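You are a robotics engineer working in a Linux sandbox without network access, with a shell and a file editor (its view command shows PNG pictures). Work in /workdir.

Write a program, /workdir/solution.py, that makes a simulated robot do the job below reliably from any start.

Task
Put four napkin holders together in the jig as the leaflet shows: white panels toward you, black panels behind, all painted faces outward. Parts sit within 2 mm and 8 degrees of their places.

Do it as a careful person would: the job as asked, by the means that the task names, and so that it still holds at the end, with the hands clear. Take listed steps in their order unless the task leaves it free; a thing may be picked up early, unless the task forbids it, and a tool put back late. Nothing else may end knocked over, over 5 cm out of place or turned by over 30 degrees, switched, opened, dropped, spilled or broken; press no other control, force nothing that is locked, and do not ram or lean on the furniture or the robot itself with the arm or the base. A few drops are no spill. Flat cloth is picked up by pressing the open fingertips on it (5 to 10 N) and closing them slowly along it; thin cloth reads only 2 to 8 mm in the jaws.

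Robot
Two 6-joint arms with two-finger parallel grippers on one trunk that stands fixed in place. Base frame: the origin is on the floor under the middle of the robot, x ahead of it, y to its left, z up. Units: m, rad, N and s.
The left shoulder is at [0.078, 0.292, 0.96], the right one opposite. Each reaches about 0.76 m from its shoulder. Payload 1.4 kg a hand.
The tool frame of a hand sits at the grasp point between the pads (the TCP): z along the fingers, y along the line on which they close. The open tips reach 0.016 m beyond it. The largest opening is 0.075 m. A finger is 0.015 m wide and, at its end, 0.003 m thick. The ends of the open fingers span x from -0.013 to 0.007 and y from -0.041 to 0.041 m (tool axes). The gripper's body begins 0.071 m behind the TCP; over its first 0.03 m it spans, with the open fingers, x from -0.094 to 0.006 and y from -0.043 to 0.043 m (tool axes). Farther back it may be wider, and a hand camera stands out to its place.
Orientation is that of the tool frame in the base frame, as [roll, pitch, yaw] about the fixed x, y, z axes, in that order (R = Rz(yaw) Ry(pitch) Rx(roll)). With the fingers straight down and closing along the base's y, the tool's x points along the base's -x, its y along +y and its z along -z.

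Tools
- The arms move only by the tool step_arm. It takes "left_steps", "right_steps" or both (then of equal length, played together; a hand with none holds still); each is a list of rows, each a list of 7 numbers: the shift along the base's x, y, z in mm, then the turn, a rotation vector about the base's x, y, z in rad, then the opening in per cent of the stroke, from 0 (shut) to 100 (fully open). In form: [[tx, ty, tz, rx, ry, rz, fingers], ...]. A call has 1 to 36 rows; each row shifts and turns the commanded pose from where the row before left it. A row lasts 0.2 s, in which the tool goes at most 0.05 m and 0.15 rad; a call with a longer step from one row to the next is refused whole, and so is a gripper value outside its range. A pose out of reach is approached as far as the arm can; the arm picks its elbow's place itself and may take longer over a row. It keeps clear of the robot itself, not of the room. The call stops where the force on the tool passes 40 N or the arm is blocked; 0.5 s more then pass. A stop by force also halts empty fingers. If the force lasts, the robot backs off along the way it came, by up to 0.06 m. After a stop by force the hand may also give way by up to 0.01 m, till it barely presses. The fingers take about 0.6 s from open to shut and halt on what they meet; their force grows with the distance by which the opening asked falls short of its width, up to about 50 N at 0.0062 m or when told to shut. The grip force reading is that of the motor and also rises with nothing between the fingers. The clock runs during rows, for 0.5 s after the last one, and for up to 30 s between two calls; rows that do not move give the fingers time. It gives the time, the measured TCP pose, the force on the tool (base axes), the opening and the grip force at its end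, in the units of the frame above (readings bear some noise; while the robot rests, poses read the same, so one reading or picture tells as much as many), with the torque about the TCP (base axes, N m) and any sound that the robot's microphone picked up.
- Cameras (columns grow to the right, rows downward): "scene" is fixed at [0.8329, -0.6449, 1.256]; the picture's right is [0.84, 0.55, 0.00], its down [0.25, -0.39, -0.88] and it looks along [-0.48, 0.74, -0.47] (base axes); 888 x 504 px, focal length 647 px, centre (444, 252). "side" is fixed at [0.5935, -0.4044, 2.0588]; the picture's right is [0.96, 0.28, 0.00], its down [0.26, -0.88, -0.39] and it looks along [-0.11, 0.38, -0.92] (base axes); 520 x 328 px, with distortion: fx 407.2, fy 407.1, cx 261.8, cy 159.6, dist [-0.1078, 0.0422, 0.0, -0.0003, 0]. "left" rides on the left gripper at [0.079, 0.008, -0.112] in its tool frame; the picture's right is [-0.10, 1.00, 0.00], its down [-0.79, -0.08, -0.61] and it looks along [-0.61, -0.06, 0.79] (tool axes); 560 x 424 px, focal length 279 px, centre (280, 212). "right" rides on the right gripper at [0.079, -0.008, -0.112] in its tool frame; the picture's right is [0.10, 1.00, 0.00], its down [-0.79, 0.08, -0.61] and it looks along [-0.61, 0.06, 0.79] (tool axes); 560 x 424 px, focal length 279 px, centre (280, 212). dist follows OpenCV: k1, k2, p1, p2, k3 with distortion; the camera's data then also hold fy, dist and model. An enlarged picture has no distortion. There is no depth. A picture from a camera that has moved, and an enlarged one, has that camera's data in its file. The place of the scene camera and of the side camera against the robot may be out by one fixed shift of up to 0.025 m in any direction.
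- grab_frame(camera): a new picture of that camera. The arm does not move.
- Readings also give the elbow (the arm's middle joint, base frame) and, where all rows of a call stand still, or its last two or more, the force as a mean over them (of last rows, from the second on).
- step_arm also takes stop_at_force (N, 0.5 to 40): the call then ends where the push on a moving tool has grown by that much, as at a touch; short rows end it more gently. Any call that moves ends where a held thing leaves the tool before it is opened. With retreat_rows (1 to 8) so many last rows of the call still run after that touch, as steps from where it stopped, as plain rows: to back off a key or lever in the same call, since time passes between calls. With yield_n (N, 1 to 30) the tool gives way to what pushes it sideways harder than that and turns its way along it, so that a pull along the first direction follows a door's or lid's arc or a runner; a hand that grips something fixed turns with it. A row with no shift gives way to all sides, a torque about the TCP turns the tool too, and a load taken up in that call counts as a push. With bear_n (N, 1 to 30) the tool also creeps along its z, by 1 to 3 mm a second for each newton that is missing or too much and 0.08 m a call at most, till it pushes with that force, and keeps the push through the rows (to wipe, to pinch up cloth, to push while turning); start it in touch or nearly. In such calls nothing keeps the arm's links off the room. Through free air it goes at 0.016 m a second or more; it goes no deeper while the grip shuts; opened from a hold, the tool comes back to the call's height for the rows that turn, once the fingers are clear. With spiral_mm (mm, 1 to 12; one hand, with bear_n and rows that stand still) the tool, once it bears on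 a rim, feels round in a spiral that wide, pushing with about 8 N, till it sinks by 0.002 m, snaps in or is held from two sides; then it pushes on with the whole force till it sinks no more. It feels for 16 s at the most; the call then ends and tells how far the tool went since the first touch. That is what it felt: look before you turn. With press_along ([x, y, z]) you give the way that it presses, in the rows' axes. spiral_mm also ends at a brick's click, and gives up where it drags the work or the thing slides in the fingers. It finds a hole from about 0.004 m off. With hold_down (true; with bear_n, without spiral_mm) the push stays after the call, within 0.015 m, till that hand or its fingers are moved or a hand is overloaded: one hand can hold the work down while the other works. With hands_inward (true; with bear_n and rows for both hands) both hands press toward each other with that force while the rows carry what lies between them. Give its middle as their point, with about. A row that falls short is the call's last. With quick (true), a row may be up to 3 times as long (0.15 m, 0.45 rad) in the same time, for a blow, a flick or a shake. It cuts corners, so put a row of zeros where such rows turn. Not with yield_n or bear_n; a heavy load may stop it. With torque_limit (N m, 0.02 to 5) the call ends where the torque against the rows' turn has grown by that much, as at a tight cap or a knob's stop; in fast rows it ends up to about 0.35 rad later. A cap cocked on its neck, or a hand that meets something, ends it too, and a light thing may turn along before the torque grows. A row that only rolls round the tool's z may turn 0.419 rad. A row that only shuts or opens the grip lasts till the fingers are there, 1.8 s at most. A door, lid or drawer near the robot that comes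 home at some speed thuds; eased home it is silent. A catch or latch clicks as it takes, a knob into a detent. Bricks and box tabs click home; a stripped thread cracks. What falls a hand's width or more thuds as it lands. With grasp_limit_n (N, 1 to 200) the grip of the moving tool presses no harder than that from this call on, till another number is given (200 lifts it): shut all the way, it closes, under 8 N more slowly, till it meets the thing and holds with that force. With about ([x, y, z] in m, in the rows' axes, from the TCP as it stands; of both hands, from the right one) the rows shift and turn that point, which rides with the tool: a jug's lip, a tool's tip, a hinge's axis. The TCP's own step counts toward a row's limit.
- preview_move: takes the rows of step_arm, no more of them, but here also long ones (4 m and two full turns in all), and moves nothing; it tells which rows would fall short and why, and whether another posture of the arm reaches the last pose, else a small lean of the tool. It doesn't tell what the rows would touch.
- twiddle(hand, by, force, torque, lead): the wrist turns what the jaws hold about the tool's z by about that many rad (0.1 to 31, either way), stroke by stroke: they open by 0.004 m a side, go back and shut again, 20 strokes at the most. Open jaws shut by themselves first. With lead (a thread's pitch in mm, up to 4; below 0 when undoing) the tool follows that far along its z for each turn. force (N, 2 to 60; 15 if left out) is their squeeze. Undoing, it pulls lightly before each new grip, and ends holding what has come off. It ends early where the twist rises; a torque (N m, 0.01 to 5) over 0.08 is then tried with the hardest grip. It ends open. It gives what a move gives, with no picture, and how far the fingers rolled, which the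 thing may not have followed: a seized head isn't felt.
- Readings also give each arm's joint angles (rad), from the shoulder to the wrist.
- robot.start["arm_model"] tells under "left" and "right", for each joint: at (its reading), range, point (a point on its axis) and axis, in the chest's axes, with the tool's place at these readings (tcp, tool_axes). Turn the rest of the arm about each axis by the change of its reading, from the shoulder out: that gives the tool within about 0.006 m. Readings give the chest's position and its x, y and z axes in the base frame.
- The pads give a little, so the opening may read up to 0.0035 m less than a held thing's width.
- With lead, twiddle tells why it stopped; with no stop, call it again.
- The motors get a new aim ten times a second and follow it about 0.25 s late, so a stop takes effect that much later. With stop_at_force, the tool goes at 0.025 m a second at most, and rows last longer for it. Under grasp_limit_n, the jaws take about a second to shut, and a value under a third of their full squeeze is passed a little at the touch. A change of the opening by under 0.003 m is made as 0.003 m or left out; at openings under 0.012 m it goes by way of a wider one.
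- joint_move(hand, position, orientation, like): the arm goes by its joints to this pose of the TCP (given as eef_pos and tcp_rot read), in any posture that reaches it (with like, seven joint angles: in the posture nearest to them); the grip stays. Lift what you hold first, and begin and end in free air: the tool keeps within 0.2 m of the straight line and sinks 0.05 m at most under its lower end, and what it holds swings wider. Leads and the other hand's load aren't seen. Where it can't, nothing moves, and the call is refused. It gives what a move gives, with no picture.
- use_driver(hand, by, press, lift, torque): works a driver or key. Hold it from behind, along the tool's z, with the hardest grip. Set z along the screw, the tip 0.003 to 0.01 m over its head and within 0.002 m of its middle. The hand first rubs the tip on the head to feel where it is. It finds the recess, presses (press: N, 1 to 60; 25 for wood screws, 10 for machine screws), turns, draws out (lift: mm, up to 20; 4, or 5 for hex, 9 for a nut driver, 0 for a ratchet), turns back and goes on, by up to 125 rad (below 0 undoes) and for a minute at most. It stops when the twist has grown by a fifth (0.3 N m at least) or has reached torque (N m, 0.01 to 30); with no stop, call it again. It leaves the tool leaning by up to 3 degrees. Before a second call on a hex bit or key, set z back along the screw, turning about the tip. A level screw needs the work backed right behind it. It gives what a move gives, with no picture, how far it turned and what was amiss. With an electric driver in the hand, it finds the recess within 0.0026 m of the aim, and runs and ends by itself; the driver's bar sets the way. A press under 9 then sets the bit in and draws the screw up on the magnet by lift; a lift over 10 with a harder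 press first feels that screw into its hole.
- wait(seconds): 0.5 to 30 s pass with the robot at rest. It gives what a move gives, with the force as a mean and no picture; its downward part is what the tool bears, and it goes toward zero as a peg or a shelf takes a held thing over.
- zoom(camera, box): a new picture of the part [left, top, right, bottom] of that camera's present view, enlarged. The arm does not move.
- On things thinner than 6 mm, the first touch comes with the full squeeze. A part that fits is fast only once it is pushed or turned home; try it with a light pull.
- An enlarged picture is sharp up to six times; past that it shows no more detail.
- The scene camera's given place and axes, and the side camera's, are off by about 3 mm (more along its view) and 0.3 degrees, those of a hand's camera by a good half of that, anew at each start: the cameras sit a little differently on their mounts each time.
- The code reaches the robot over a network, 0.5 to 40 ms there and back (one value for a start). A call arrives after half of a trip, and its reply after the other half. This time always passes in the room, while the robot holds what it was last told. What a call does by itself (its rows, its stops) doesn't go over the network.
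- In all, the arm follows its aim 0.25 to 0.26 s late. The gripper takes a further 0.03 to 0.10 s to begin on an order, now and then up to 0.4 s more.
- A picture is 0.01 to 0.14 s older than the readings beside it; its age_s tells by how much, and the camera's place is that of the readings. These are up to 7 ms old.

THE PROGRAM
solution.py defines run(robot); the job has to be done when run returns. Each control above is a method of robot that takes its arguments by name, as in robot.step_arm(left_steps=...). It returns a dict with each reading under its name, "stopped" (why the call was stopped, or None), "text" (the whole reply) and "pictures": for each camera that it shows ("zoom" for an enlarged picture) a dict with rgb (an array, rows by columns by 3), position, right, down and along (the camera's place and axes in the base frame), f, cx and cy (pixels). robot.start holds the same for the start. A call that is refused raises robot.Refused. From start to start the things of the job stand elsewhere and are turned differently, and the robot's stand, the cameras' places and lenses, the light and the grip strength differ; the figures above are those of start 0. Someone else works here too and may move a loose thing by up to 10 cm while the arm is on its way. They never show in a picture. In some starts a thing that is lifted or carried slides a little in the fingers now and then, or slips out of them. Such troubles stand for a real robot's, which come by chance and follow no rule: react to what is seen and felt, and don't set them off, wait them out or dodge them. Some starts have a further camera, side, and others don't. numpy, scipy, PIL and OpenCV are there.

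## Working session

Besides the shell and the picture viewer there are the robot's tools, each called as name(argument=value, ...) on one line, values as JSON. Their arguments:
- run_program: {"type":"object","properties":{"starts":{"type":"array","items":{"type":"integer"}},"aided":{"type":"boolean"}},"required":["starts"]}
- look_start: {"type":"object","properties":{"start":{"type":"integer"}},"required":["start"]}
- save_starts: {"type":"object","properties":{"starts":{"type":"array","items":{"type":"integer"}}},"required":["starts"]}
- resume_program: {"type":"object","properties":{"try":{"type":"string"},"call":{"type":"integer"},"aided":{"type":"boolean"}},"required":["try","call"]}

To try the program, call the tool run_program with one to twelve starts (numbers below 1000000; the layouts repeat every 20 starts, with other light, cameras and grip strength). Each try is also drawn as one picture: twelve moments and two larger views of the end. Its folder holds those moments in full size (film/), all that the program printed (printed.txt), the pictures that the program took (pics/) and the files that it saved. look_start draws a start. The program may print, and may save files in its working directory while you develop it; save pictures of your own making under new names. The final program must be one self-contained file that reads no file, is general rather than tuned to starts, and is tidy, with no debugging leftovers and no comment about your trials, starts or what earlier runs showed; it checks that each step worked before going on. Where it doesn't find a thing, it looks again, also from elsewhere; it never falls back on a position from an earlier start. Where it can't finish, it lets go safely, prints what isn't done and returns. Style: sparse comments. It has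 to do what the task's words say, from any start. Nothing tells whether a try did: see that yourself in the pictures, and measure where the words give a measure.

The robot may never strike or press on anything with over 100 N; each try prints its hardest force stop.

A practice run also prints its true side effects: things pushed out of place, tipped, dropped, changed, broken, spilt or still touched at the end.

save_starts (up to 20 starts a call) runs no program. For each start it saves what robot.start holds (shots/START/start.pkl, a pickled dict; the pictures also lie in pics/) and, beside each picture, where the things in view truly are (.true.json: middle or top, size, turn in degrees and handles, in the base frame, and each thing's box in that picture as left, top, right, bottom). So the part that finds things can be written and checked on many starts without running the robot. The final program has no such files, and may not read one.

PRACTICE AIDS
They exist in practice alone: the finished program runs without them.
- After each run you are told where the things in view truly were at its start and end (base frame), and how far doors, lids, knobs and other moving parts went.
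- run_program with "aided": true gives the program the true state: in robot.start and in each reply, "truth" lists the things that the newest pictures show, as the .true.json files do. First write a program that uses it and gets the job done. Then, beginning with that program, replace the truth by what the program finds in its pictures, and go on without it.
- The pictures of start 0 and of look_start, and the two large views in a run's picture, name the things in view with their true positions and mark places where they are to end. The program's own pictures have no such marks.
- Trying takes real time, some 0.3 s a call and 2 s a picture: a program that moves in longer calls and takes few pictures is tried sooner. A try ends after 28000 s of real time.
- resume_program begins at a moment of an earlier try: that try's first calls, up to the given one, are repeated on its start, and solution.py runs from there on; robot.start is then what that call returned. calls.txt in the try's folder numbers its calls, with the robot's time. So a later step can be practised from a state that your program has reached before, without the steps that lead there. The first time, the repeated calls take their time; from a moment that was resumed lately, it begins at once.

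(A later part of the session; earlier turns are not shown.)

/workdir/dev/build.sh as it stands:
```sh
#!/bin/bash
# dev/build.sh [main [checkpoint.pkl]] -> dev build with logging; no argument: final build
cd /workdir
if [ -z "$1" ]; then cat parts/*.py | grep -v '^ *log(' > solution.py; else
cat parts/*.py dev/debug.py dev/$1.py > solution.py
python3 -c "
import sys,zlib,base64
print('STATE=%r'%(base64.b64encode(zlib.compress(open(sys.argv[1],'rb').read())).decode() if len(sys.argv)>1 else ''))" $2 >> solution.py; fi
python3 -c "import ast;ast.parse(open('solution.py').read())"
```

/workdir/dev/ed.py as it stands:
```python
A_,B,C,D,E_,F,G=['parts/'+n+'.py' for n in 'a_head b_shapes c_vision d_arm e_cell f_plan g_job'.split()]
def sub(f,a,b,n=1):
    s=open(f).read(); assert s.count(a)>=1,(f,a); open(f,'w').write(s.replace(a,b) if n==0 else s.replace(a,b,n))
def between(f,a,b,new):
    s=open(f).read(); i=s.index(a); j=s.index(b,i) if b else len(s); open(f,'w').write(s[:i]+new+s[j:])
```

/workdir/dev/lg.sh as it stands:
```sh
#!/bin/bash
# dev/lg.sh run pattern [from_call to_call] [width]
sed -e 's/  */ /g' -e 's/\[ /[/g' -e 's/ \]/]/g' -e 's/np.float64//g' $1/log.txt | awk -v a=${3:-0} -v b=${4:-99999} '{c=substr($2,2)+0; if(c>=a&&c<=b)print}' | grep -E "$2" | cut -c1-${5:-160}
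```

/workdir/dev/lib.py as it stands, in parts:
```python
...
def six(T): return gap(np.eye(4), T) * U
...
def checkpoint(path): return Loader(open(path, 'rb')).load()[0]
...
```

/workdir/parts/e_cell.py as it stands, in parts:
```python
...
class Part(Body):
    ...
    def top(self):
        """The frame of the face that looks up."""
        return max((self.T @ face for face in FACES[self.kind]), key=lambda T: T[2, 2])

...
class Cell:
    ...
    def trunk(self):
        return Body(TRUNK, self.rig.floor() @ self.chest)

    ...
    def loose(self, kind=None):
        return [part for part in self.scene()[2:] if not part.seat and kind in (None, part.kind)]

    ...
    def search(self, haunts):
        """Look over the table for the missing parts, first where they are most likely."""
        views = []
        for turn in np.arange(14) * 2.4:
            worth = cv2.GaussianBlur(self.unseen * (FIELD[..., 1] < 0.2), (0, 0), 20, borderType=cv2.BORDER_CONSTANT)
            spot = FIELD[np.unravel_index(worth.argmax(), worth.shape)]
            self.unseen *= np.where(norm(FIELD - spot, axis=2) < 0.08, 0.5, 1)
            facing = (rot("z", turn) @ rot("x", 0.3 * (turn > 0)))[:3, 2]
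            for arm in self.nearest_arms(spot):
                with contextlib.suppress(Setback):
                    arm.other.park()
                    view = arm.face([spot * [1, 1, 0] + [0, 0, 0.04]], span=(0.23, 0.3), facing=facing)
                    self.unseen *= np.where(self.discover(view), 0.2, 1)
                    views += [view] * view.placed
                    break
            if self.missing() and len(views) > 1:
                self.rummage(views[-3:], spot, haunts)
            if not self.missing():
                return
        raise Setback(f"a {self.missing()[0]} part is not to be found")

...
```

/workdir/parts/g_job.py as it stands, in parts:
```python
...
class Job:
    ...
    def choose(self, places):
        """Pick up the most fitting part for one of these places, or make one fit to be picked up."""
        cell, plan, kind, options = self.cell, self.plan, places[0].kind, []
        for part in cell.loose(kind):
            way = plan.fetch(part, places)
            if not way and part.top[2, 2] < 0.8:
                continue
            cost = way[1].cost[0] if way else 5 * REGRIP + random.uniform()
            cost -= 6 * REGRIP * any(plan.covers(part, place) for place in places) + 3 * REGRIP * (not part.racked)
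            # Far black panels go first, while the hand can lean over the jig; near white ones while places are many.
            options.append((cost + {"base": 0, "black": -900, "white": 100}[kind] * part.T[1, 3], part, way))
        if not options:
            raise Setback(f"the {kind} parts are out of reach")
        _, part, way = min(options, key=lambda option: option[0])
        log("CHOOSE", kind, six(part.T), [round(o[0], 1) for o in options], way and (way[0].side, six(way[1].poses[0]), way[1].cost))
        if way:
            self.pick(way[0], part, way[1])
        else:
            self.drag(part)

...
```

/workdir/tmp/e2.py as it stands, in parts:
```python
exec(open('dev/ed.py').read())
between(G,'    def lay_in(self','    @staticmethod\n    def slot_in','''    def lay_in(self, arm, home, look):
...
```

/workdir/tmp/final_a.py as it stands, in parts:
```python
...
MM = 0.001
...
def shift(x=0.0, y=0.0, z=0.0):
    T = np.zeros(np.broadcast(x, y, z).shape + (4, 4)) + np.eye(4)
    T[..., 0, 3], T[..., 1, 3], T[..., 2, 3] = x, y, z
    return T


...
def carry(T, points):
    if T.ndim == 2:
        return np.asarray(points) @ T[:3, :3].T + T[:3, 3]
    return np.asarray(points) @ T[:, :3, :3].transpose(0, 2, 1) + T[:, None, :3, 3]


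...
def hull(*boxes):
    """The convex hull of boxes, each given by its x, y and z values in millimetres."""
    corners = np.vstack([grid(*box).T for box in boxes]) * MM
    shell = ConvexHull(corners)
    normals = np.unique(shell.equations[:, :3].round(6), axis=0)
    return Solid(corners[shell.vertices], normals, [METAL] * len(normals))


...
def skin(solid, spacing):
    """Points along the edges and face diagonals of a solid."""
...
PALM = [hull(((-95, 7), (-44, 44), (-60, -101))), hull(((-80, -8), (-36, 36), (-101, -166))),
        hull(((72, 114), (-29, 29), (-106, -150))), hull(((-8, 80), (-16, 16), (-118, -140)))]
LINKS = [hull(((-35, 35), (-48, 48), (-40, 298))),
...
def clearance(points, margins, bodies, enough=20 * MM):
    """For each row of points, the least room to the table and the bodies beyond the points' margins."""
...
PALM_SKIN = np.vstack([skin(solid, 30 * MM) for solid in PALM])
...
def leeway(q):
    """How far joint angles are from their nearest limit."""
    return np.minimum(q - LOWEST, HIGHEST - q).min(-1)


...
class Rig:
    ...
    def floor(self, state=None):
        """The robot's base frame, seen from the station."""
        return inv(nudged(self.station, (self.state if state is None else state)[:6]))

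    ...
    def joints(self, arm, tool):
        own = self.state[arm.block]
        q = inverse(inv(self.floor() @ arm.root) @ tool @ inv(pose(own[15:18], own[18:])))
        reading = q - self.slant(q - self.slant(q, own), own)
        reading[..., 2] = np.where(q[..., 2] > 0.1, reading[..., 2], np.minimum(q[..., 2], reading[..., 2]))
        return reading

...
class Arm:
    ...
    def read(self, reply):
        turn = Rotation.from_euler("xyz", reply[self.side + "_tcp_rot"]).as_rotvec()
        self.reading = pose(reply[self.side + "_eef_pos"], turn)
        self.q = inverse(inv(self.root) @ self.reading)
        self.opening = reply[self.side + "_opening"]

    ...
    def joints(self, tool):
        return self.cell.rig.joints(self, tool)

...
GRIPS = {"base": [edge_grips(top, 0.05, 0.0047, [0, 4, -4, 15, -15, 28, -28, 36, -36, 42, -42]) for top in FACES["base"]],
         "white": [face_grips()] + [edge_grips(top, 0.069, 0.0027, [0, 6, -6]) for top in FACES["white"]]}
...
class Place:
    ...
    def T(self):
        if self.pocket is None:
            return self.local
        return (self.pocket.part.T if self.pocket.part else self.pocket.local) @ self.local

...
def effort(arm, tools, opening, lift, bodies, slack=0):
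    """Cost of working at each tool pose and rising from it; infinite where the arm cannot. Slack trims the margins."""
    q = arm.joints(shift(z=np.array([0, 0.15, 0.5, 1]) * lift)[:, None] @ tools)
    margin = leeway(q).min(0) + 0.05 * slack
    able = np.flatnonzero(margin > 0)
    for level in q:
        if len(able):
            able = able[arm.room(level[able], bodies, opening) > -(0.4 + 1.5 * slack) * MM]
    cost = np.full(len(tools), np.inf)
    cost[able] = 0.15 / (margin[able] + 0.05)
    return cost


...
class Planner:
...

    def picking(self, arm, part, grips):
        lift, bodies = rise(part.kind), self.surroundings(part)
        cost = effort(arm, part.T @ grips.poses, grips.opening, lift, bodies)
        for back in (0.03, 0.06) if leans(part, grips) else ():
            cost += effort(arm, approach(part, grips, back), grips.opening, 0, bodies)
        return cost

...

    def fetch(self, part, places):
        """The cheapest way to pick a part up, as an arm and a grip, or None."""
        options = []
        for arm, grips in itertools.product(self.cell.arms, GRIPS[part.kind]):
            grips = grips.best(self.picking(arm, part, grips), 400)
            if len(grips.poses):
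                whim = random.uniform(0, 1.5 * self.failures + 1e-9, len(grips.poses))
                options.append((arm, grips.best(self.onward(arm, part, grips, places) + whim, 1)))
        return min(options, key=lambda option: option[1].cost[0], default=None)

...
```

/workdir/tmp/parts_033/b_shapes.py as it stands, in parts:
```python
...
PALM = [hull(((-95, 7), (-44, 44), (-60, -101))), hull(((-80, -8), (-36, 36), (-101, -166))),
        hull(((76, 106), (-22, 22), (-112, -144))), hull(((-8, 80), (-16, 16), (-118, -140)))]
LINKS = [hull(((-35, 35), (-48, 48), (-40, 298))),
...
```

```bash
cd /workdir && python3 - <<'E'
exec(open('dev/ed.py').read())
sub(E_,'views += [view] * view.placed','views += [view] if view.placed else []')
E
grep -n "\] \* \|) \* " parts/*.py | grep -E "\[[a-z]+\] \*" | cut -c1-140; dev/build.sh main_d; rm -rf runs/033*
```

```text
parts/b_shapes.py:44:    return Solid(carry(frame, np.vstack([lower, upper]) * MM), normals, [side] * n + [bottom or side, top], edges)
parts/c_vision.py:136:        unit = expected[keep] * window[:, None] / np.sqrt(power[keep])[:, None, None]
parts/d_arm.py:99:        self.cov[play, play] += (1 - keep[play] ** 2) * self.PLAY ** 2 + np.minimum(abs(change), self.BACKLASH) ** 2
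parts/g_job.py:184:            return shift(*(home[:3, :3] @ (signs[k] * [along, across, 0]) + [0, 0, up]) * MM) @ T @ arm.grasp
parts/g_job.py:321:            options.append((cost + {"base": 0, "black": -900, "white": 100}[kind] * part.T[1, 3], part, way))
```

run_program(starts=[100,101,103,104,107,113])

```text
start 100: the program ran to its end; ended at 1362 s after 577 calls; force stops 0; side effects: none; picture: runs/034_start100/film.png
truly, at the start (base frame, m): white panel middle [0.257, 0.228, 0.783], turned -45.0 degrees; white panel middle [0.291, 0.262, 0.783], turned -45.0 degrees; white panel middle [0.325, 0.296, 0.783], turned -45.0 degrees; white panel middle [0.358, 0.33, 0.783], turned -45.0 degrees; white base middle [0.36, 0.429, 0.743], turned 169.0 degrees; white base middle [0.436, 0.22, 0.759], turned -88.0 degrees; black panel middle [0.582, -0.097, 0.783], turned -45.0 degrees; black panel middle [0.616, -0.063, 0.783], turned -45.0 degrees; black panel middle [0.649, -0.029, 0.783], turned -45.0 degrees; black panel middle [0.683, 0.005, 0.783], turned -45.0 degrees; white base middle [0.533, 0.041, 0.759], turned 179.0 degrees; white base middle [0.547, -0.182, 0.743], turned -30.0 degrees
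truly, at the end (base frame, m): white panel middle [0.444, 0.097, 0.795], turned 134.0 degrees; white panel middle [0.291, 0.262, 0.783], turned -45.0 degrees; white panel middle [0.325, 0.296, 0.783], turned -45.0 degrees; white panel middle [0.358, 0.33, 0.783], turned -45.0 degrees; white base middle [0.458, 0.194, 0.755], turned 135.0 degrees; white base middle [0.393, 0.129, 0.755], turned -45.0 degrees; black panel middle [0.582, -0.097, 0.783], turned -45.0 degrees; black panel middle [0.616, -0.063, 0.783], turned -45.0 degrees; black panel middle [0.563, 0.118, 0.789], turned 135.0 degrees; black panel middle [0.473, 0.208, 0.789], turned 135.0 degrees; white base middle [0.483, 0.038, 0.755], turned 135.0 degrees; white base middle [0.548, 0.103, 0.755], turned -45.0 degrees
[ WARN:0@50.704] global loadsave.cpp:1063 imwrite_ Unsupported depth image for selected encoder is fallbacked to CV_8U.
Traceback (most recent call last):
  File "solution.py", line 2104, in search
    try: _search(self,h)
         ~~~~~~~^^^^^^^^
  File "solution.py", line 1271, in search
    raise Setback(f"a {self.missing()[0]} part is not to be found")
<run_path>.Setback: a white part is not to be found

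During handling of the above exception, another exception occurred:

Traceback (most recent call last):
  File "solution.py", line 2123, in run
    job.work()
    ~~~~~~~~^^
  File "solution.py", line 1983, in work
    if self.advance():
       ~~~~~~~~~~~~^^
  File "solution.py", line 1971, in advance
    self.cell.search(RACKS + [(place.kind, place.T) for place in places])
    ~~~~~~~~~~~~~~~~^^^^^^^^^^^^^^^^^^^^^^^^^^^^^^^^^^^^^^^^^^^^^^^^^^^^^
  File "solution.py", line 2107, in search
    if DROP["n"]>1: raise RuntimeError("not found")
                    ^^^^^^^^^^^^^^^^^^^^^^^^^^^^^^^
RuntimeError: not found
cpu 252 setbacks: ['c295 DROP black at [230.  23.  49.]', 'c297 a black part is no longer where it was', 'c375 DROP black at [65. 63. 85.]', 'c377 a black part is no longer where it was', 'c473 DROP white at [-155.  -32.  126.]', 'c475 a white part is no longer where it was', 'c517 a white part is not to be found']

start 101: the program ran to its end; ended at 1117 s after 428 calls; force stops 1, the hardest at 40 N; side effects: none; picture: runs/034_start101/film.png
truly, at the start (base frame, m): white panel middle [0.393, -0.07, 0.783], turned -90.0 degrees; white panel middle [0.441, -0.07, 0.783], turned -90.0 degrees; white panel middle [0.489, -0.07, 0.783], turned -90.0 degrees; white panel middle [0.537, -0.07, 0.783], turned -90.0 degrees; white base middle [0.411, -0.213, 0.759], turned 137.0 degrees; white base middle [0.588, -0.099, 0.743], turned 98.0 degrees; black panel middle [0.392, -0.53, 0.783], turned -90.0 degrees; black panel middle [0.44, -0.53, 0.783], turned -90.0 degrees; black panel middle [0.488, -0.53, 0.783], turned -90.0 degrees; black panel middle [0.536, -0.53, 0.783], turned -90.0 degrees; white base middle [0.311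, -0.54, 0.743], turned -110.0 degrees; white base middle [0.512, -0.364, 0.759], turned -156.0 degrees
truly, at the end (base frame, m): white panel middle [0.393, -0.07, 0.783], turned -90.0 degrees; white panel middle [0.441, -0.07, 0.783], turned -90.0 degrees; white panel middle [0.489, -0.07, 0.783], turned -90.0 degrees; white panel middle [0.537, -0.07, 0.783], turned -90.0 degrees; white base middle [0.418, -0.365, 0.755], turned 90.0 degrees; white base middle [0.511, -0.236, 0.755], turned 90.0 degrees; black panel middle [0.392, -0.53, 0.783], turned -90.0 degrees; black panel middle [0.44, -0.53, 0.783], turned -90.0 degrees; black panel middle [0.488, -0.53, 0.783], turned -90.0 degrees; black panel middle [0.537, -0.547, 0.79], turned -90.0 degrees; white base middle [0.511, -0.364, 0.755], turned -90.0 degrees; white base middle [0.419, -0.236, 0.755], turned -90.0 degrees
[ WARN:0@129.065] global loadsave.cpp:1063 imwrite_ Unsupported depth image for selected encoder is fallbacked to CV_8U.
Traceback (most recent call last):
  File "solution.py", line 2104, in search
    try: _search(self,h)
         ~~~~~~~^^^^^^^^
  File "solution.py", line 1271, in search
    raise Setback(f"a {self.missing()[0]} part is not to be found")
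<run_path>.Setback: a black part is not to be found

During handling of the above exception, another exception occurred:

Traceback (most recent call last):
  File "solution.py", line 2123, in run
    job.work()
    ~~~~~~~~^^
  File "solution.py", line 1983, in work
    if self.advance():
       ~~~~~~~~~~~~^^
  File "solution.py", line 1971, in advance
    self.cell.search(RACKS + [(place.kind, place.T) for place in places])
    ~~~~~~~~~~~~~~~~^^^^^^^^^^^^^^^^^^^^^^^^^^^^^^^^^^^^^^^^^^^^^^^^^^^^^
  File "solution.py", line 2107, in search
    if DROP["n"]>1: raise RuntimeError("not found")
                    ^^^^^^^^^^^^^^^^^^^^^^^^^^^^^^^
RuntimeError: not found
cpu 294 setbacks: ['c164 a base part is no longer where it was', 'c184 a base part is no longer where it was', 'c248 the left arm was stopped on its way: stopped in row 3 (left ', 'c318 DROP black at [230.  73.  62.]', 'c320 a black part is no longer where it was', 'c375 a black part is not to be found']

start 103: the program ran to its end; ended at 920 s after 537 calls; force stops 0; side effects: none; picture: runs/034_start103/film.png
truly, at the start (base frame, m): white panel middle [0.257, 0.158, 0.783], turned -45.0 degrees; white panel middle [0.291, 0.192, 0.783], turned -45.0 degrees; white panel middle [0.325, 0.226, 0.783], turned -45.0 degrees; white panel middle [0.358, 0.26, 0.783], turned -45.0 degrees; white base middle [0.307, 0.026, 0.753], turned 76.0 degrees; white base middle [0.284, 0.385, 0.751], turned 110.0 degrees; black panel middle [0.582, -0.168, 0.783], turned -45.0 degrees; black panel middle [0.616, -0.134, 0.783], turned -45.0 degrees; black panel middle [0.649, -0.1, 0.783], turned -45.0 degrees; black panel middle [0.683, -0.066, 0.783], turned -45.0 degrees; white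 base middle [0.472, -0.026, 0.759], turned 69.0 degrees; white base middle [0.495, -0.204, 0.743], turned 119.0 degrees; leaflet middle [0.663, 0.278, 0.873], turned -29.0 degrees
truly, at the end (base frame, m): white panel middle [0.444, 0.11, 0.789], turned -45.0 degrees; white panel middle [0.291, 0.192, 0.783], turned -45.0 degrees; white panel middle [0.535, 0.019, 0.789], turned -45.0 degrees; white panel middle [0.358, 0.26, 0.783], turned -45.0 degrees; white base middle [0.548, 0.033, 0.755], turned 135.0 degrees; white base middle [0.458, 0.124, 0.755], turned -45.0 degrees; black panel middle [0.563, 0.047, 0.789], turned 135.0 degrees; black panel middle [0.473, 0.138, 0.789], turned 135.0 degrees; black panel middle [0.649, -0.1, 0.783], turned -45.0 degrees; black panel middle [0.683, -0.066, 0.783], turned -45.0 degrees; white base middle [0.393, 0.059, 0.755], turned 135.0 degrees; white base middle [0.483, -0.032, 0.755], turned -45.0 degrees
[ WARN:0@50.690] global loadsave.cpp:1063 imwrite_ Unsupported depth image for selected encoder is fallbacked to CV_8U.
GAVE UP the black parts are out of reach
cpu 89 setbacks: ['c92 a base part is no longer where it was', 'c205 the right arm is held back', 'c219 a base part is no longer where it was', 'c233 the right arm is held back', 'c241 the right arm is held back', 'c254 a base part is no longer where it was', 'c533 the black parts are out of reach', 'c533 the black parts are out of reach', 'c533 the black parts are out of reach', 'c533 the black parts are out of reach', 'c533 the black parts are out of reach', 'c533 the black parts are out of reach', 'c533 the black parts are out of reach', 'c533 the black parts are out of reach', 'c533 the black parts are out of reach', 'c533 the black parts are out of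 reach', 'c533 the black parts are out of reach', 'c533 the black parts are out of reach', 'c533 the black parts are out of reach', 'c533 the black parts are out of reach', 'c533 the black parts are out of reach', 'c533 the black parts are out of reach', 'c533 the black parts are out of reach']

start 104: the program ran to its end; ended at 795 s after 426 calls; force stops 0; side effects: none; picture: runs/034_start104/film.png
truly, at the start (base frame, m): white panel middle [0.257, 0.158, 0.783], turned -45.0 degrees; white panel middle [0.291, 0.192, 0.783], turned -45.0 degrees; white panel middle [0.324, 0.226, 0.783], turned -45.0 degrees; white panel middle [0.358, 0.26, 0.783], turned -45.0 degrees; white base middle [0.375, 0.072, 0.759], turned -50.0 degrees; white base middle [0.315, 0.405, 0.743], turned -137.0 degrees; black panel middle [0.582, -0.168, 0.783], turned -45.0 degrees; black panel middle [0.616, -0.134, 0.783], turned -45.0 degrees; black panel middle [0.65, -0.1, 0.783], turned -45.0 degrees; black panel middle [0.683, -0.066, 0.783], turned -45.0 degrees; white base middle [0.505, -0.034, 0.758], turned 169.0 degrees; white base middle [0.549, -0.263, 0.743], turned 103.0 degrees; leaflet middle [0.704, 0.226, 0.873], turned -55.0 degrees
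truly, at the end (base frame, m): white panel middle [0.444, 0.109, 0.789], turned -45.0 degrees; white panel middle [0.535, 0.019, 0.789], turned -45.0 degrees; white panel middle [0.324, 0.226, 0.783], turned -45.0 degrees; white panel middle [0.358, 0.26, 0.783], turned -45.0 degrees; white base middle [0.392, 0.059, 0.755], turned -45.0 degrees; white base middle [0.458, 0.124, 0.755], turned 135.0 degrees; black panel middle [0.563, 0.047, 0.789], turned 135.0 degrees; black panel middle [0.473, 0.139, 0.789], turned 135.0 degrees; black panel middle [0.65, -0.1, 0.783], turned -45.0 degrees; black panel middle [0.683, -0.066, 0.783], turned -45.0 degrees; white base middle [0.483, -0.032, 0.755], turned 135.0 degrees; white base middle [0.548, 0.033, 0.755], turned 135.0 degrees
[ WARN:0@53.990] global loadsave.cpp:1063 imwrite_ Unsupported depth image for selected encoder is fallbacked to CV_8U.
GAVE UP the black parts are out of reach
cpu 63 setbacks: ['c366 the white part lies badly in the hand', 'c423 the black parts are out of reach', 'c423 the black parts are out of reach', 'c423 the black parts are out of reach', 'c423 the black parts are out of reach', 'c423 the black parts are out of reach', 'c423 the black parts are out of reach', 'c423 the black parts are out of reach', 'c423 the black parts are out of reach', 'c423 the black parts are out of reach', 'c423 the black parts are out of reach', 'c423 the black parts are out of reach', 'c423 the black parts are out of reach', 'c423 the black parts are out of reach', 'c423 the black parts are out of reach', 'c423 the black parts are out of reach', 'c423 the black parts are out of reach', 'c423 the black parts are out of reach']

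start 107: the program ran to its end; ended at 2132 s after 1180 calls; force stops 0; side effects: none; picture: runs/034_start107/film.png
truly, at the start (base frame, m): white panel middle [0.393, -0.07, 0.783], turned -90.0 degrees; white panel middle [0.441, -0.07, 0.783], turned -90.0 degrees; white panel middle [0.489, -0.07, 0.783], turned -90.0 degrees; white panel middle [0.537, -0.07, 0.783], turned -90.0 degrees; white base middle [0.602, 0.063, 0.743], turned -112.0 degrees; white base middle [0.511, 0.075, 0.758], turned -92.0 degrees; black panel middle [0.392, -0.53, 0.783], turned -90.0 degrees; black panel middle [0.44, -0.53, 0.783], turned -90.0 degrees; black panel middle [0.488, -0.53, 0.783], turned -90.0 degrees; black panel middle [0.536, -0.53, 0.783], turned -90.0 degrees; white base middle [0.415, -0.758, 0.751], turned -91.0 degrees; white base middle [0.59, -0.693, 0.751], turned -169.0 degrees
truly, at the end (base frame, m): white panel middle [0.491, -0.237, 0.789], turned -90.0 degrees; white panel middle [0.491, -0.364, 0.789], turned -90.0 degrees; white panel middle [0.399, -0.237, 0.789], turned -90.0 degrees; white panel middle [0.399, -0.364, 0.789], turned -90.0 degrees; white base middle [0.511, -0.364, 0.755], turned 90.0 degrees; white base middle [0.419, -0.236, 0.755], turned -90.0 degrees; black panel middle [0.44, -0.365, 0.789], turned 90.0 degrees; black panel middle [0.44, -0.236, 0.789], turned 90.0 degrees; black panel middle [0.532, -0.364, 0.789], turned 90.0 degrees; black panel middle [0.532, -0.236, 0.789], turned 90.0 degrees; white base middle [0.511, -0.237, 0.755], turned 90.0 degrees; white base middle [0.419, -0.364, 0.755], turned 90.0 degrees
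[ WARN:0@117.931] global loadsave.cpp:1063 imwrite_ Unsupported depth image for selected encoder is fallbacked to CV_8U.
DONE
cpu 374 setbacks: ['c183 DROP base at [-108. -109.   62.]', 'c185 a base part is no longer where it was', 'c257 the base part does not go in', 'c310 the base part does not go in', 'c558 DROP black at [230.  24.  49.]', 'c560 a black part is no longer where it was', 'c613 a black part is not to be found']

start 113: the program ran to its end; ended at 2474 s after 1058 calls; force stops 3, the hardest at 43 N; side effects: none; picture: runs/034_start113/film.png
truly, at the start (base frame, m): white panel middle [0.221, 0.264, 0.783], turned -45.0 degrees; white panel middle [0.255, 0.298, 0.783], turned -45.0 degrees; white panel middle [0.289, 0.332, 0.783], turned -45.0 degrees; white panel middle [0.323, 0.366, 0.783], turned -45.0 degrees; white base middle [0.43, 0.305, 0.756], turned 40.0 degrees; white base middle [0.262, 0.498, 0.744], turned 41.0 degrees; black panel middle [0.546, -0.062, 0.783], turned -45.0 degrees; black panel middle [0.58, -0.028, 0.783], turned -45.0 degrees; black panel middle [0.614, 0.006, 0.783], turned -45.0 degrees; black panel middle [0.648, 0.04, 0.783], turned -45.0 degrees; white base middle [0.61, -0.199, 0.745], turned 18.0 degrees; white base middle [0.47, 0.056, 0.759], turned 125.0 degrees; leaflet middle [0.606, 0.424, 0.873], turned -35.0 degrees
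truly, at the end (base frame, m): white panel middle [0.387, 0.188, 0.762], turned -45.0 degrees; white panel middle [0.342, 0.151, 0.789], turned -45.0 degrees; white panel middle [0.498, 0.124, 0.789], turned -45.0 degrees; white panel middle [0.434, 0.06, 0.789], turned -45.0 degrees; white base middle [0.422, 0.229, 0.755], turned -45.0 degrees; white base middle [0.448, 0.074, 0.755], turned -45.0 degrees; black panel middle [0.463, 0.089, 0.789], turned 135.0 degrees; black panel middle [0.396, 0.203, 0.759], turned 135.0 degrees; black panel middle [0.527, 0.153, 0.789], turned 135.0 degrees; black panel middle [0.435, 0.242, 0.789], turned 135.0 degrees; white base middle [0.513, 0.139, 0.755], turned -45.0 degrees; white base middle [0.356, 0.165, 0.755], turned 135.0 degrees; leaflet middle [0.606, 0.424, 0.873], turned -35.0 degrees
[ WARN:0@290.400] global loadsave.cpp:1063 imwrite_ Unsupported depth image for selected encoder is fallbacked to CV_8U.
Traceback (most recent call last):
  File "solution.py", line 2104, in search
    try: _search(self,h)
         ~~~~~~~^^^^^^^^
  File "solution.py", line 1271, in search
    raise Setback(f"a {self.missing()[0]} part is not to be found")
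<run_path>.Setback: a white part is not to be found

During handling of the above exception, another exception occurred:

Traceback (most recent call last):
  File "solution.py", line 2123, in run
    job.work()
    ~~~~~~~~^^
  File "solution.py", line 1983, in work
    if self.advance():
       ~~~~~~~~~~~~^^
  File "solution.py", line 1971, in advance
    self.cell.search(RACKS + [(place.kind, place.T) for place in places])
    ~~~~~~~~~~~~~~~~^^^^^^^^^^^^^^^^^^^^^^^^^^^^^^^^^^^^^^^^^^^^^^^^^^^^^
  File "solution.py", line 2107, in search
    if DROP["n"]>1: raise RuntimeError("not found")
                    ^^^^^^^^^^^^^^^^^^^^^^^^^^^^^^^
RuntimeError: not found
cpu 642 setbacks: ['c73 a base part is not to be found', 'c113 DROP base at [-93.  74.  64.]', 'c115 a base part is no longer where it was', 'c958 the white part does not go in', 'c959 DROP white at [-60.  33.  56.]', 'c961 a white part is no longer where it was', 'c1012 a white part is not to be found']
```

```bash
cd /workdir && for s in 103 104; do echo == $s; dev/lg.sh runs/034_start$s "CHOOSE black|SETBACK" 0 530 230 | head -14; done; echo; for s in 101 113; do echo == $s; dev/lg.sh runs/034_start$s "STOP|SETBACK|FOUND" 0 2000 220; done
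```

```text
== 103
 168.6 c92 SETBACK a base part is no longer where it was
 349.6 c205 SETBACK the right arm is held back
 375.4 c219 SETBACK a base part is no longer where it was
 407.2 c233 SETBACK the right arm is held back
 416.2 c241 SETBACK the right arm is held back
 440.3 c254 SETBACK a base part is no longer where it was
 526.7 c325 CHOOSE black [230. -24. 11.5 0. 0. 0.] [(87.2), (44.1)] ('right', array([-38. , 0. , 57. , 166.3 , 0. , 68.88]), array([22.49]))
 642.1 c381 CHOOSE black [230. -72. 11.5 0. 0. 0.] [(87.1)] ('right', array([-38. , 0. , 57. , 166.3 , 0. , 68.88]), array([22.3]))
== 104
 296.4 c187 CHOOSE black [230. -24. 11.5 0. 0. 0.] [(87.4), (46.1)] ('right', array([-38. , 0. , 57. , 166.3 , 0. , 68.88]), array([24.46]))
 418.0 c245 CHOOSE black [230. -72. 11.5 0. 0. 0.] [(87.7)] ('right', array([-38. , 0. , 57. , 166.3 , 0. , 68.88]), array([22.87]))
 653.7 c366 SETBACK the white part lies badly in the hand
 774.5 c423 SETBACK the black parts are out of reach
 774.5 c423 SETBACK the black parts are out of reach
 774.5 c423 SETBACK the black parts are out of reach
 774.5 c423 SETBACK the black parts are out of reach
 774.5 c423 SETBACK the black parts are out of reach
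 774.5 c423 SETBACK the black parts are out of reach
 774.5 c423 SETBACK the black parts are out of reach
 774.5 c423 SETBACK the black parts are out of reach
 774.5 c423 SETBACK the black parts are out of reach
 774.5 c423 SETBACK the black parts are out of reach
 774.5 c423 SETBACK the black parts are out of reach

== 101
 171.1 c44 FOUND base [241.04 -153.85 5.41 -0. -0.01 159.91] up 1.00
 171.1 c46 FOUND base [-201.04 122.5 5.4 -0.01 0.01 7.54] up 1.00
 325.5 c164 SETBACK a base part is no longer where it was
 350.6 c172 FOUND base [-199.76 122.26 6.79 -2.62 0.06 7.53] up 1.00
 380.8 c184 SETBACK a base part is no longer where it was
 405.4 c191 FOUND base [-200.3 122.47 7.38 -0.76 -2.01 7.13] up 1.00
 435.5 c208 FOUND base [-198.9 131.22 7.69 -3.39 -1.29 6.93] up 1.00
 482.6 c225 FOUND base [-339.61 150.75 5.56 0. 0. 8.99] up 1.00
 508.3 c248 STOP stopped in row 3 (left hand): the force on the tool passed its limit at 40 N (the readings are from after the stop); the commanded pose is now the mea
 508.3 c248 SETBACK the left arm was stopped on its way: stopped in row 3 (left hand): the force on the tool passed its limit at 40 N (the readings are from after the stop); the commanded pose is now the measured one
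 608.5 c318 SETBACK DROP black at [230. 73. 62.]
 610.8 c320 SETBACK a black part is no longer where it was
 858.0 c375 SETBACK a black part is not to be found
== 113
 311.3 c73 SETBACK a base part is not to be found
 400.6 c92 FOUND base [-365.82 123.08 8.61 0. 0.02 86.04] up 1.00
 424.2 c113 SETBACK DROP base at [-93. 74. 64.]
 426.7 c115 SETBACK a base part is no longer where it was
 431.7 c117 FOUND base [-94.04 77.46 21.53 0.01 -0. 44.63] up 1.00
1803.4 c917 STOP stopped in row 2 (left hand): the force on the tool passed its limit at 41 N (the readings are from after the stop); the commanded pose is now the mea
1810.3 c920 STOP stopped in row 12 (left hand): the force on the tool passed its limit at 43 N (the readings are from after the stop); the commanded pose is now the me
1817.3 c923 STOP stopped in row 12 (left hand): the force on the tool passed its limit at 42 N (the readings are from after the stop); the commanded pose is now the me
1868.8 c958 SETBACK the white part does not go in
1873.6 c959 SETBACK DROP white at [-60. 33. 56.]
1875.9 c961 SETBACK a white part is no longer where it was
2189.2 c1012 SETBACK a white part is not to be found
```

```bash
cd /workdir && ls runs/034_start103 | grep ^k | tr '\n' ' '; cat > dev/t_far.py <<'E'
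exec(open('dev/lib.py').read())
def log(*a): pass
for path in sys.argv[1:]:
    job=checkpoint(path); cell=job.cell; plan=job.plan; print(path,'leaflet',six(cell.leaflet.T),'floor',six(cell.rig.floor()))
    for cam in [((72,114),(-29,29),(-106,-150)),((76,106),(-22,22),(-112,-144))]:
        PALM[2]=hull(cam); PALM_SKIN=np.vstack([skin(s,30*MM) for s in PALM])
        for part in cell.loose('black'):
            if part.T[1,3]<0: continue
            for arm in cell.arms:
                g=GRIPS['black'][0]; c=plan.picking(arm,part,g); ok=np.isfinite(c)
                q=arm.joints(shift(z=np.array([0,.15,.5,1])*.095)[:,None]@(part.T@g.poses)); reach=leeway(q).min(0)>0
                print(cam[0],round(part.T[1,3]*1e3),arm.side,'reach',reach.sum(),'ok',ok.sum(),[tuple(six(p).round()[[0,2,3,4,5]].astype(int).tolist()) for p in g.poses[ok][:5]])
E
OMP_NUM_THREADS=1 python3 dev/t_far.py runs/034_start103/k0325.pkl runs/034_start104/k0187.pkl
```

```text
k0016.pkl k0031.pkl k0051.pkl k0083.pkl k0092.pkl k0096.pkl k0112.pkl k0129.pkl k0144.pkl k0165.pkl k0180.pkl k0184.pkl k0192.pkl k0196.pkl k0205.pkl k0220.pkl k0225.pkl k0233.pkl k0241.pkl k0255.pkl k0261.pkl k0280.pkl k0290.pkl k0309.pkl k0325.pkl k0339.pkl k0354.pkl k0381.pkl k0403.pkl k0419.pkl k0451.pkl k0465.pkl k0491.pkl k0505.pkl runs/034_start103/k0325.pkl leaflet [ -1.32 210.43   1.42   0.17  -0.35  15.7 ] floor [-300.88 -363.67 -738.67    0.03   -0.03   46.72]
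(72, 114) 24 left reach 57 ok 0 []
(72, 114) 24 right reach 18 ok 0 []
(72, 114) 72 left reach 55 ok 0 []
(72, 114) 72 right reach 0 ok 0 []
(76, 106) 24 left reach 57 ok 5 [(-38, 57, 0, 120, 0), (-49, 52, 0, 120, 0), (-49, 58, 0, 120, 0), (-45, 52, 0, 120, 0), (-45, 58, 0, 120, 0)]
(76, 106) 24 right reach 18 ok 0 []
(76, 106) 72 left reach 55 ok 4 [(-49, 52, 0, 120, 0), (-49, 58, 0, 120, 0), (-45, 52, 0, 120, 0), (-45, 58, 0, 120, 0)]
(76, 106) 72 right reach 0 ok 0 []
runs/034_start104/k0187.pkl leaflet [ 23.14 199.62  -0.07  -0.12   0.08  -9.53] floor [-309.51 -375.7  -738.51    0.     -0.01   45.91]
(72, 114) 24 left reach 58 ok 0 []
(72, 114) 24 right reach 16 ok 0 []
(72, 114) 72 left reach 50 ok 0 []
(72, 114) 72 right reach 0 ok 0 []
(76, 106) 24 left reach 58 ok 5 [(-38, 57, 0, 120, 0), (-49, 52, 0, 120, 0), (-49, 58, 0, 120, 0), (-45, 52, 0, 120, 0), (-45, 58, 0, 120, 0)]
(76, 106) 24 right reach 16 ok 0 []
(76, 106) 72 left reach 50 ok 1 [(-49, 52, 0, 120, 0)]
(76, 106) 72 right reach 0 ok 0 []
```

```bash
cd /workdir && python3 - <<'E'
exec(open('dev/ed.py').read())
sub(B,'hull(((72, 114), (-29, 29), (-106, -150)))','hull(((76, 106), (-22, 22), (-112, -144)))')
sub(F,'''    cost[able] = 0.15 / (margin[able] + 0.05)
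''','''    # The robot's own guard halts a hand that comes close to the trunk.
    cramped = 25 * MM - clearance(carry(tools[able], PALM_SKIN), 0, [arm.cell.trunk()], 25 * MM)
    cost[able] = 0.15 / (margin[able] + 0.05) + 150 * cramped
''')
sub(F,'def picking(self, arm, part, grips):','def picking(self, arm, part, grips, slack=0):')
sub(F,'cost = effort(arm, part.T @ grips.poses, grips.opening, lift, bodies)','cost = effort(arm, part.T @ grips.poses, grips.opening, lift, bodies, slack)')
sub(F,'grips.opening, 0, bodies)\n        return cost','grips.opening, 0, bodies, slack)\n        return cost')
sub(F,'def fetch(self, part, places):','def fetch(self, part, places, slack=0):')
sub(F,'self.picking(arm, part, grips), 400)','self.picking(arm, part, grips, slack), 400)')
sub(G,'''            way = plan.fetch(part, places)
            if not way and part.top[2, 2] < 0.8:
                continue
''','''            way = plan.fetch(part, places)
            if not way and part.top[2, 2] < 0.8:
                way = plan.fetch(part, places, slack=1) or plan.fetch(part, places, slack=2.5)
                if not way:
                    continue
''')
sub(G,'"black": -900','"black": -2000')
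E
dev/lg.sh runs/034_start101 "." 225 262 190 | grep -v " cam \| fit "; ls runs/034_start101/film | head -20
```

```text
 482.6 c225 FOUND base [-339.61 150.75 5.56 0. 0. 8.99] up 1.00
 482.6 c227 CHOOSE base [-339.61 150.75 5.56 0. 0. 8.99] [(-37.8)] ('left', array([-7.41, 0. , 11.01, 0. , 134.5 , 0.]), array([22.15]))
 482.6 c227 CHECKPOINT
 482.6 c227 PICK left base 
 485.1 c228 l 3 cmd [0. 0. 0. 0. 0. 0.] got [0.5 -0.3 -1.7 -0.2 -0.1 0.1] F [1. 1. 0.] open 69.9 
 495.5 c230 l 47 cmd [35. 62.7 -92.2 89.8 10. -146.6] got [32.5 59.1 -92.2 83.7 24. -147.9] F [-1. -7. 1.] open 69.9 
 496.6 c231 l 3 cmd [0.5 -1.5 -2.8 0.2 -0.4 0.] got [0.1 -2.5 -5.6 0.2 -0.2 0.2] F [2. 5. -0.] open 69.9 
 497.9 c234 l 2 cmd [0.2 4.8 -27. -0.1 -0. -0.2] got [2.1 6.1 -23.7 0.5 -0.2 -0.] F [-1. -4. 0.] open 69.9 
 498.8 c236 l 1 cmd [-1.3 -0.2 -4.3 -0.6 0.1 -0.2] got [-1.5 -0.8 -6.7 -0.9 -0.4 -0.3] F [-1. -2. 0.] open 69.9 
 499.6 c238 l 1 cmd [-2.2 2.5 2.4 0.2 0.3 0.2] got [-2.1 1.3 2.1 -0.3 0.4 0.1] F [-1. -7. 1.] open 69.9 
 500.5 c240 l 1 cmd [0. 3.2 1. 0.5 0. 0.1] got [0.1 3.9 2.7 0.7 -0. -0.] F [-2. -6. 1.] open 69.9 
 501.9 c242 l 4 cmd [0.3 0.6 -18.8 -0.2 0.1 0.1] got [0.5 -1. -19.1 -0.3 -0.1 -0.] F [-2. -6. 2.] open 69.9 {'stop_at_force': 20}
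 503.9 c244 l 3 cmd [0. 0. 0. 0. 0. 0.] got [-0.6 1.1 0.2 0. 0.3 0.1] F [-2. -4. -0.] open 48.7 
 505.4 c245 l 5 cmd [-0.1 -0.3 18. 0. 0. 0.] got [0.2 -0.7 16.2 -0.3 0.1 -0.] F [-0. 4. -0.] open 48.7 
 506.3 c246 l 2 cmd [-0.3 0.3 28.9 0.3 -0.1 0.] got [-0.6 -0.7 26. -0. 0.2 0.] F [-7. -26. -2.] open 48.7 
 506.3 c247 HOLD left [-7.81 0.02 10.47 0.22 134.48 -0.55] [inf]
 506.3 c247 CHECKPOINT
 506.3 c247 LAY_DOWN left 
 508.3 c248 STOP stopped in row 3 (left hand): the force on the tool passed its limit at 40 N (the readings are from after the stop); the commanded pose is now the mea
 508.3 c248 l 35 cmd [179. -166.2 174.2 12.3 -8.6 -1.3] got [1. -4.1 -2.4 -0.9 0.5 0.] F [-0. 1. 1.] open 48.7 
 508.3 c248 SETBACK the left arm was stopped on its way: stopped in row 3 (left hand): the force on the tool passed its limit at 40 N (the readings are from after the stop); the commanded po
 508.3 c249 HOLD left [-7.61 0.01 10.43 0.25 134.45 -0.56] [inf]
 508.3 c249 CHECKPOINT
 508.3 c249 LAY_DOWN left 
 516.3 c250 l 31 cmd [203.1 -208.6 167.7 12.3 -10.6 -15.7] got [202.5 -193.9 156.2 13. -9.1 -15.] F [3. 2. 1.] open 48.7 
 520.5 c251 l 18 cmd [-38.3 -115.9 -154.4 -12.1 8.5 5.3] got [-40.5 -117.6 -149. -10.5 8.8 5.7] F [2. 1. -1.] open 48.7 
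 521.4 c252 l 2 cmd [-0.6 0.7 -1.6 -0.4 0.2 0.1] got [-0.4 1.2 0.3 -0.3 -0.2 -0.] F [-1. -1. -0.] open 48.7 
 524.1 c254 l 8 cmd [1.8 -2.8 -45.8 -0.4 0.1 -0.] got [1.1 -4.4 -45.6 -0.5 0.3 0.1] F [0. 1. -0.] open 48.7 {'stop_at_force': 20}
 525.0 c256 l 1 cmd [0.7 -1.4 -0.3 -0.2 -0. -0.3] got [0.7 -0.2 0. 0.1 -0.2 -0.2] F [1. 1. 2.] open 48.7 {'stop_at_force': 20}
 525.9 c258 l 1 cmd [0.3 -1.6 -0.2 -0.3 0.1 -0.2] got [0.7 -1.2 -0.2 -0.2 0. 0.] F [-1. -0. 1.] open 48.7 {'stop_at_force': 20}
 527.3 c260 l 3 cmd [0. 0. 0. 0. 0. 0.] got [-0.1 -0.1 0.2 -0.2 0.1 -0.] F [-1. -1. 1.] open 58.6 
 529.1 c261 l 6 cmd [-0.5 -0.4 44.5 0.2 -0.1 0.1] got [-1.1 -1.6 43.2 -0.3 0.3 -0.2] F [2. 2. -1.] open 58.6 
 529.1 c261 CHOOSE base [-179.77 -158.82 5.87 0.65 -0.12 0.23] [(-58.9)] ('right', array([-2.19, -0. , 11.91, -179.71, 0. , 10.2]), array([1.13]))
 529.1 c261 CHECKPOINT
 529.1 c261 PICK right base 
 533.8 c262 l 19 cmd [-157. 114.5 143.6 -0.7 3.1 35.7] got [-151.3 106.6 145.7 0.2 3.6 35.2] F [1. 0. -1.] open 58.6 
00_0s.png
01_34s.png
02_90s.png
03_139s.png
04_191s.png
05_275s.png
06_374s.png
07_483s.png
08_691s.png
09_828s.png
10_993s.png
11_1117s.png
```

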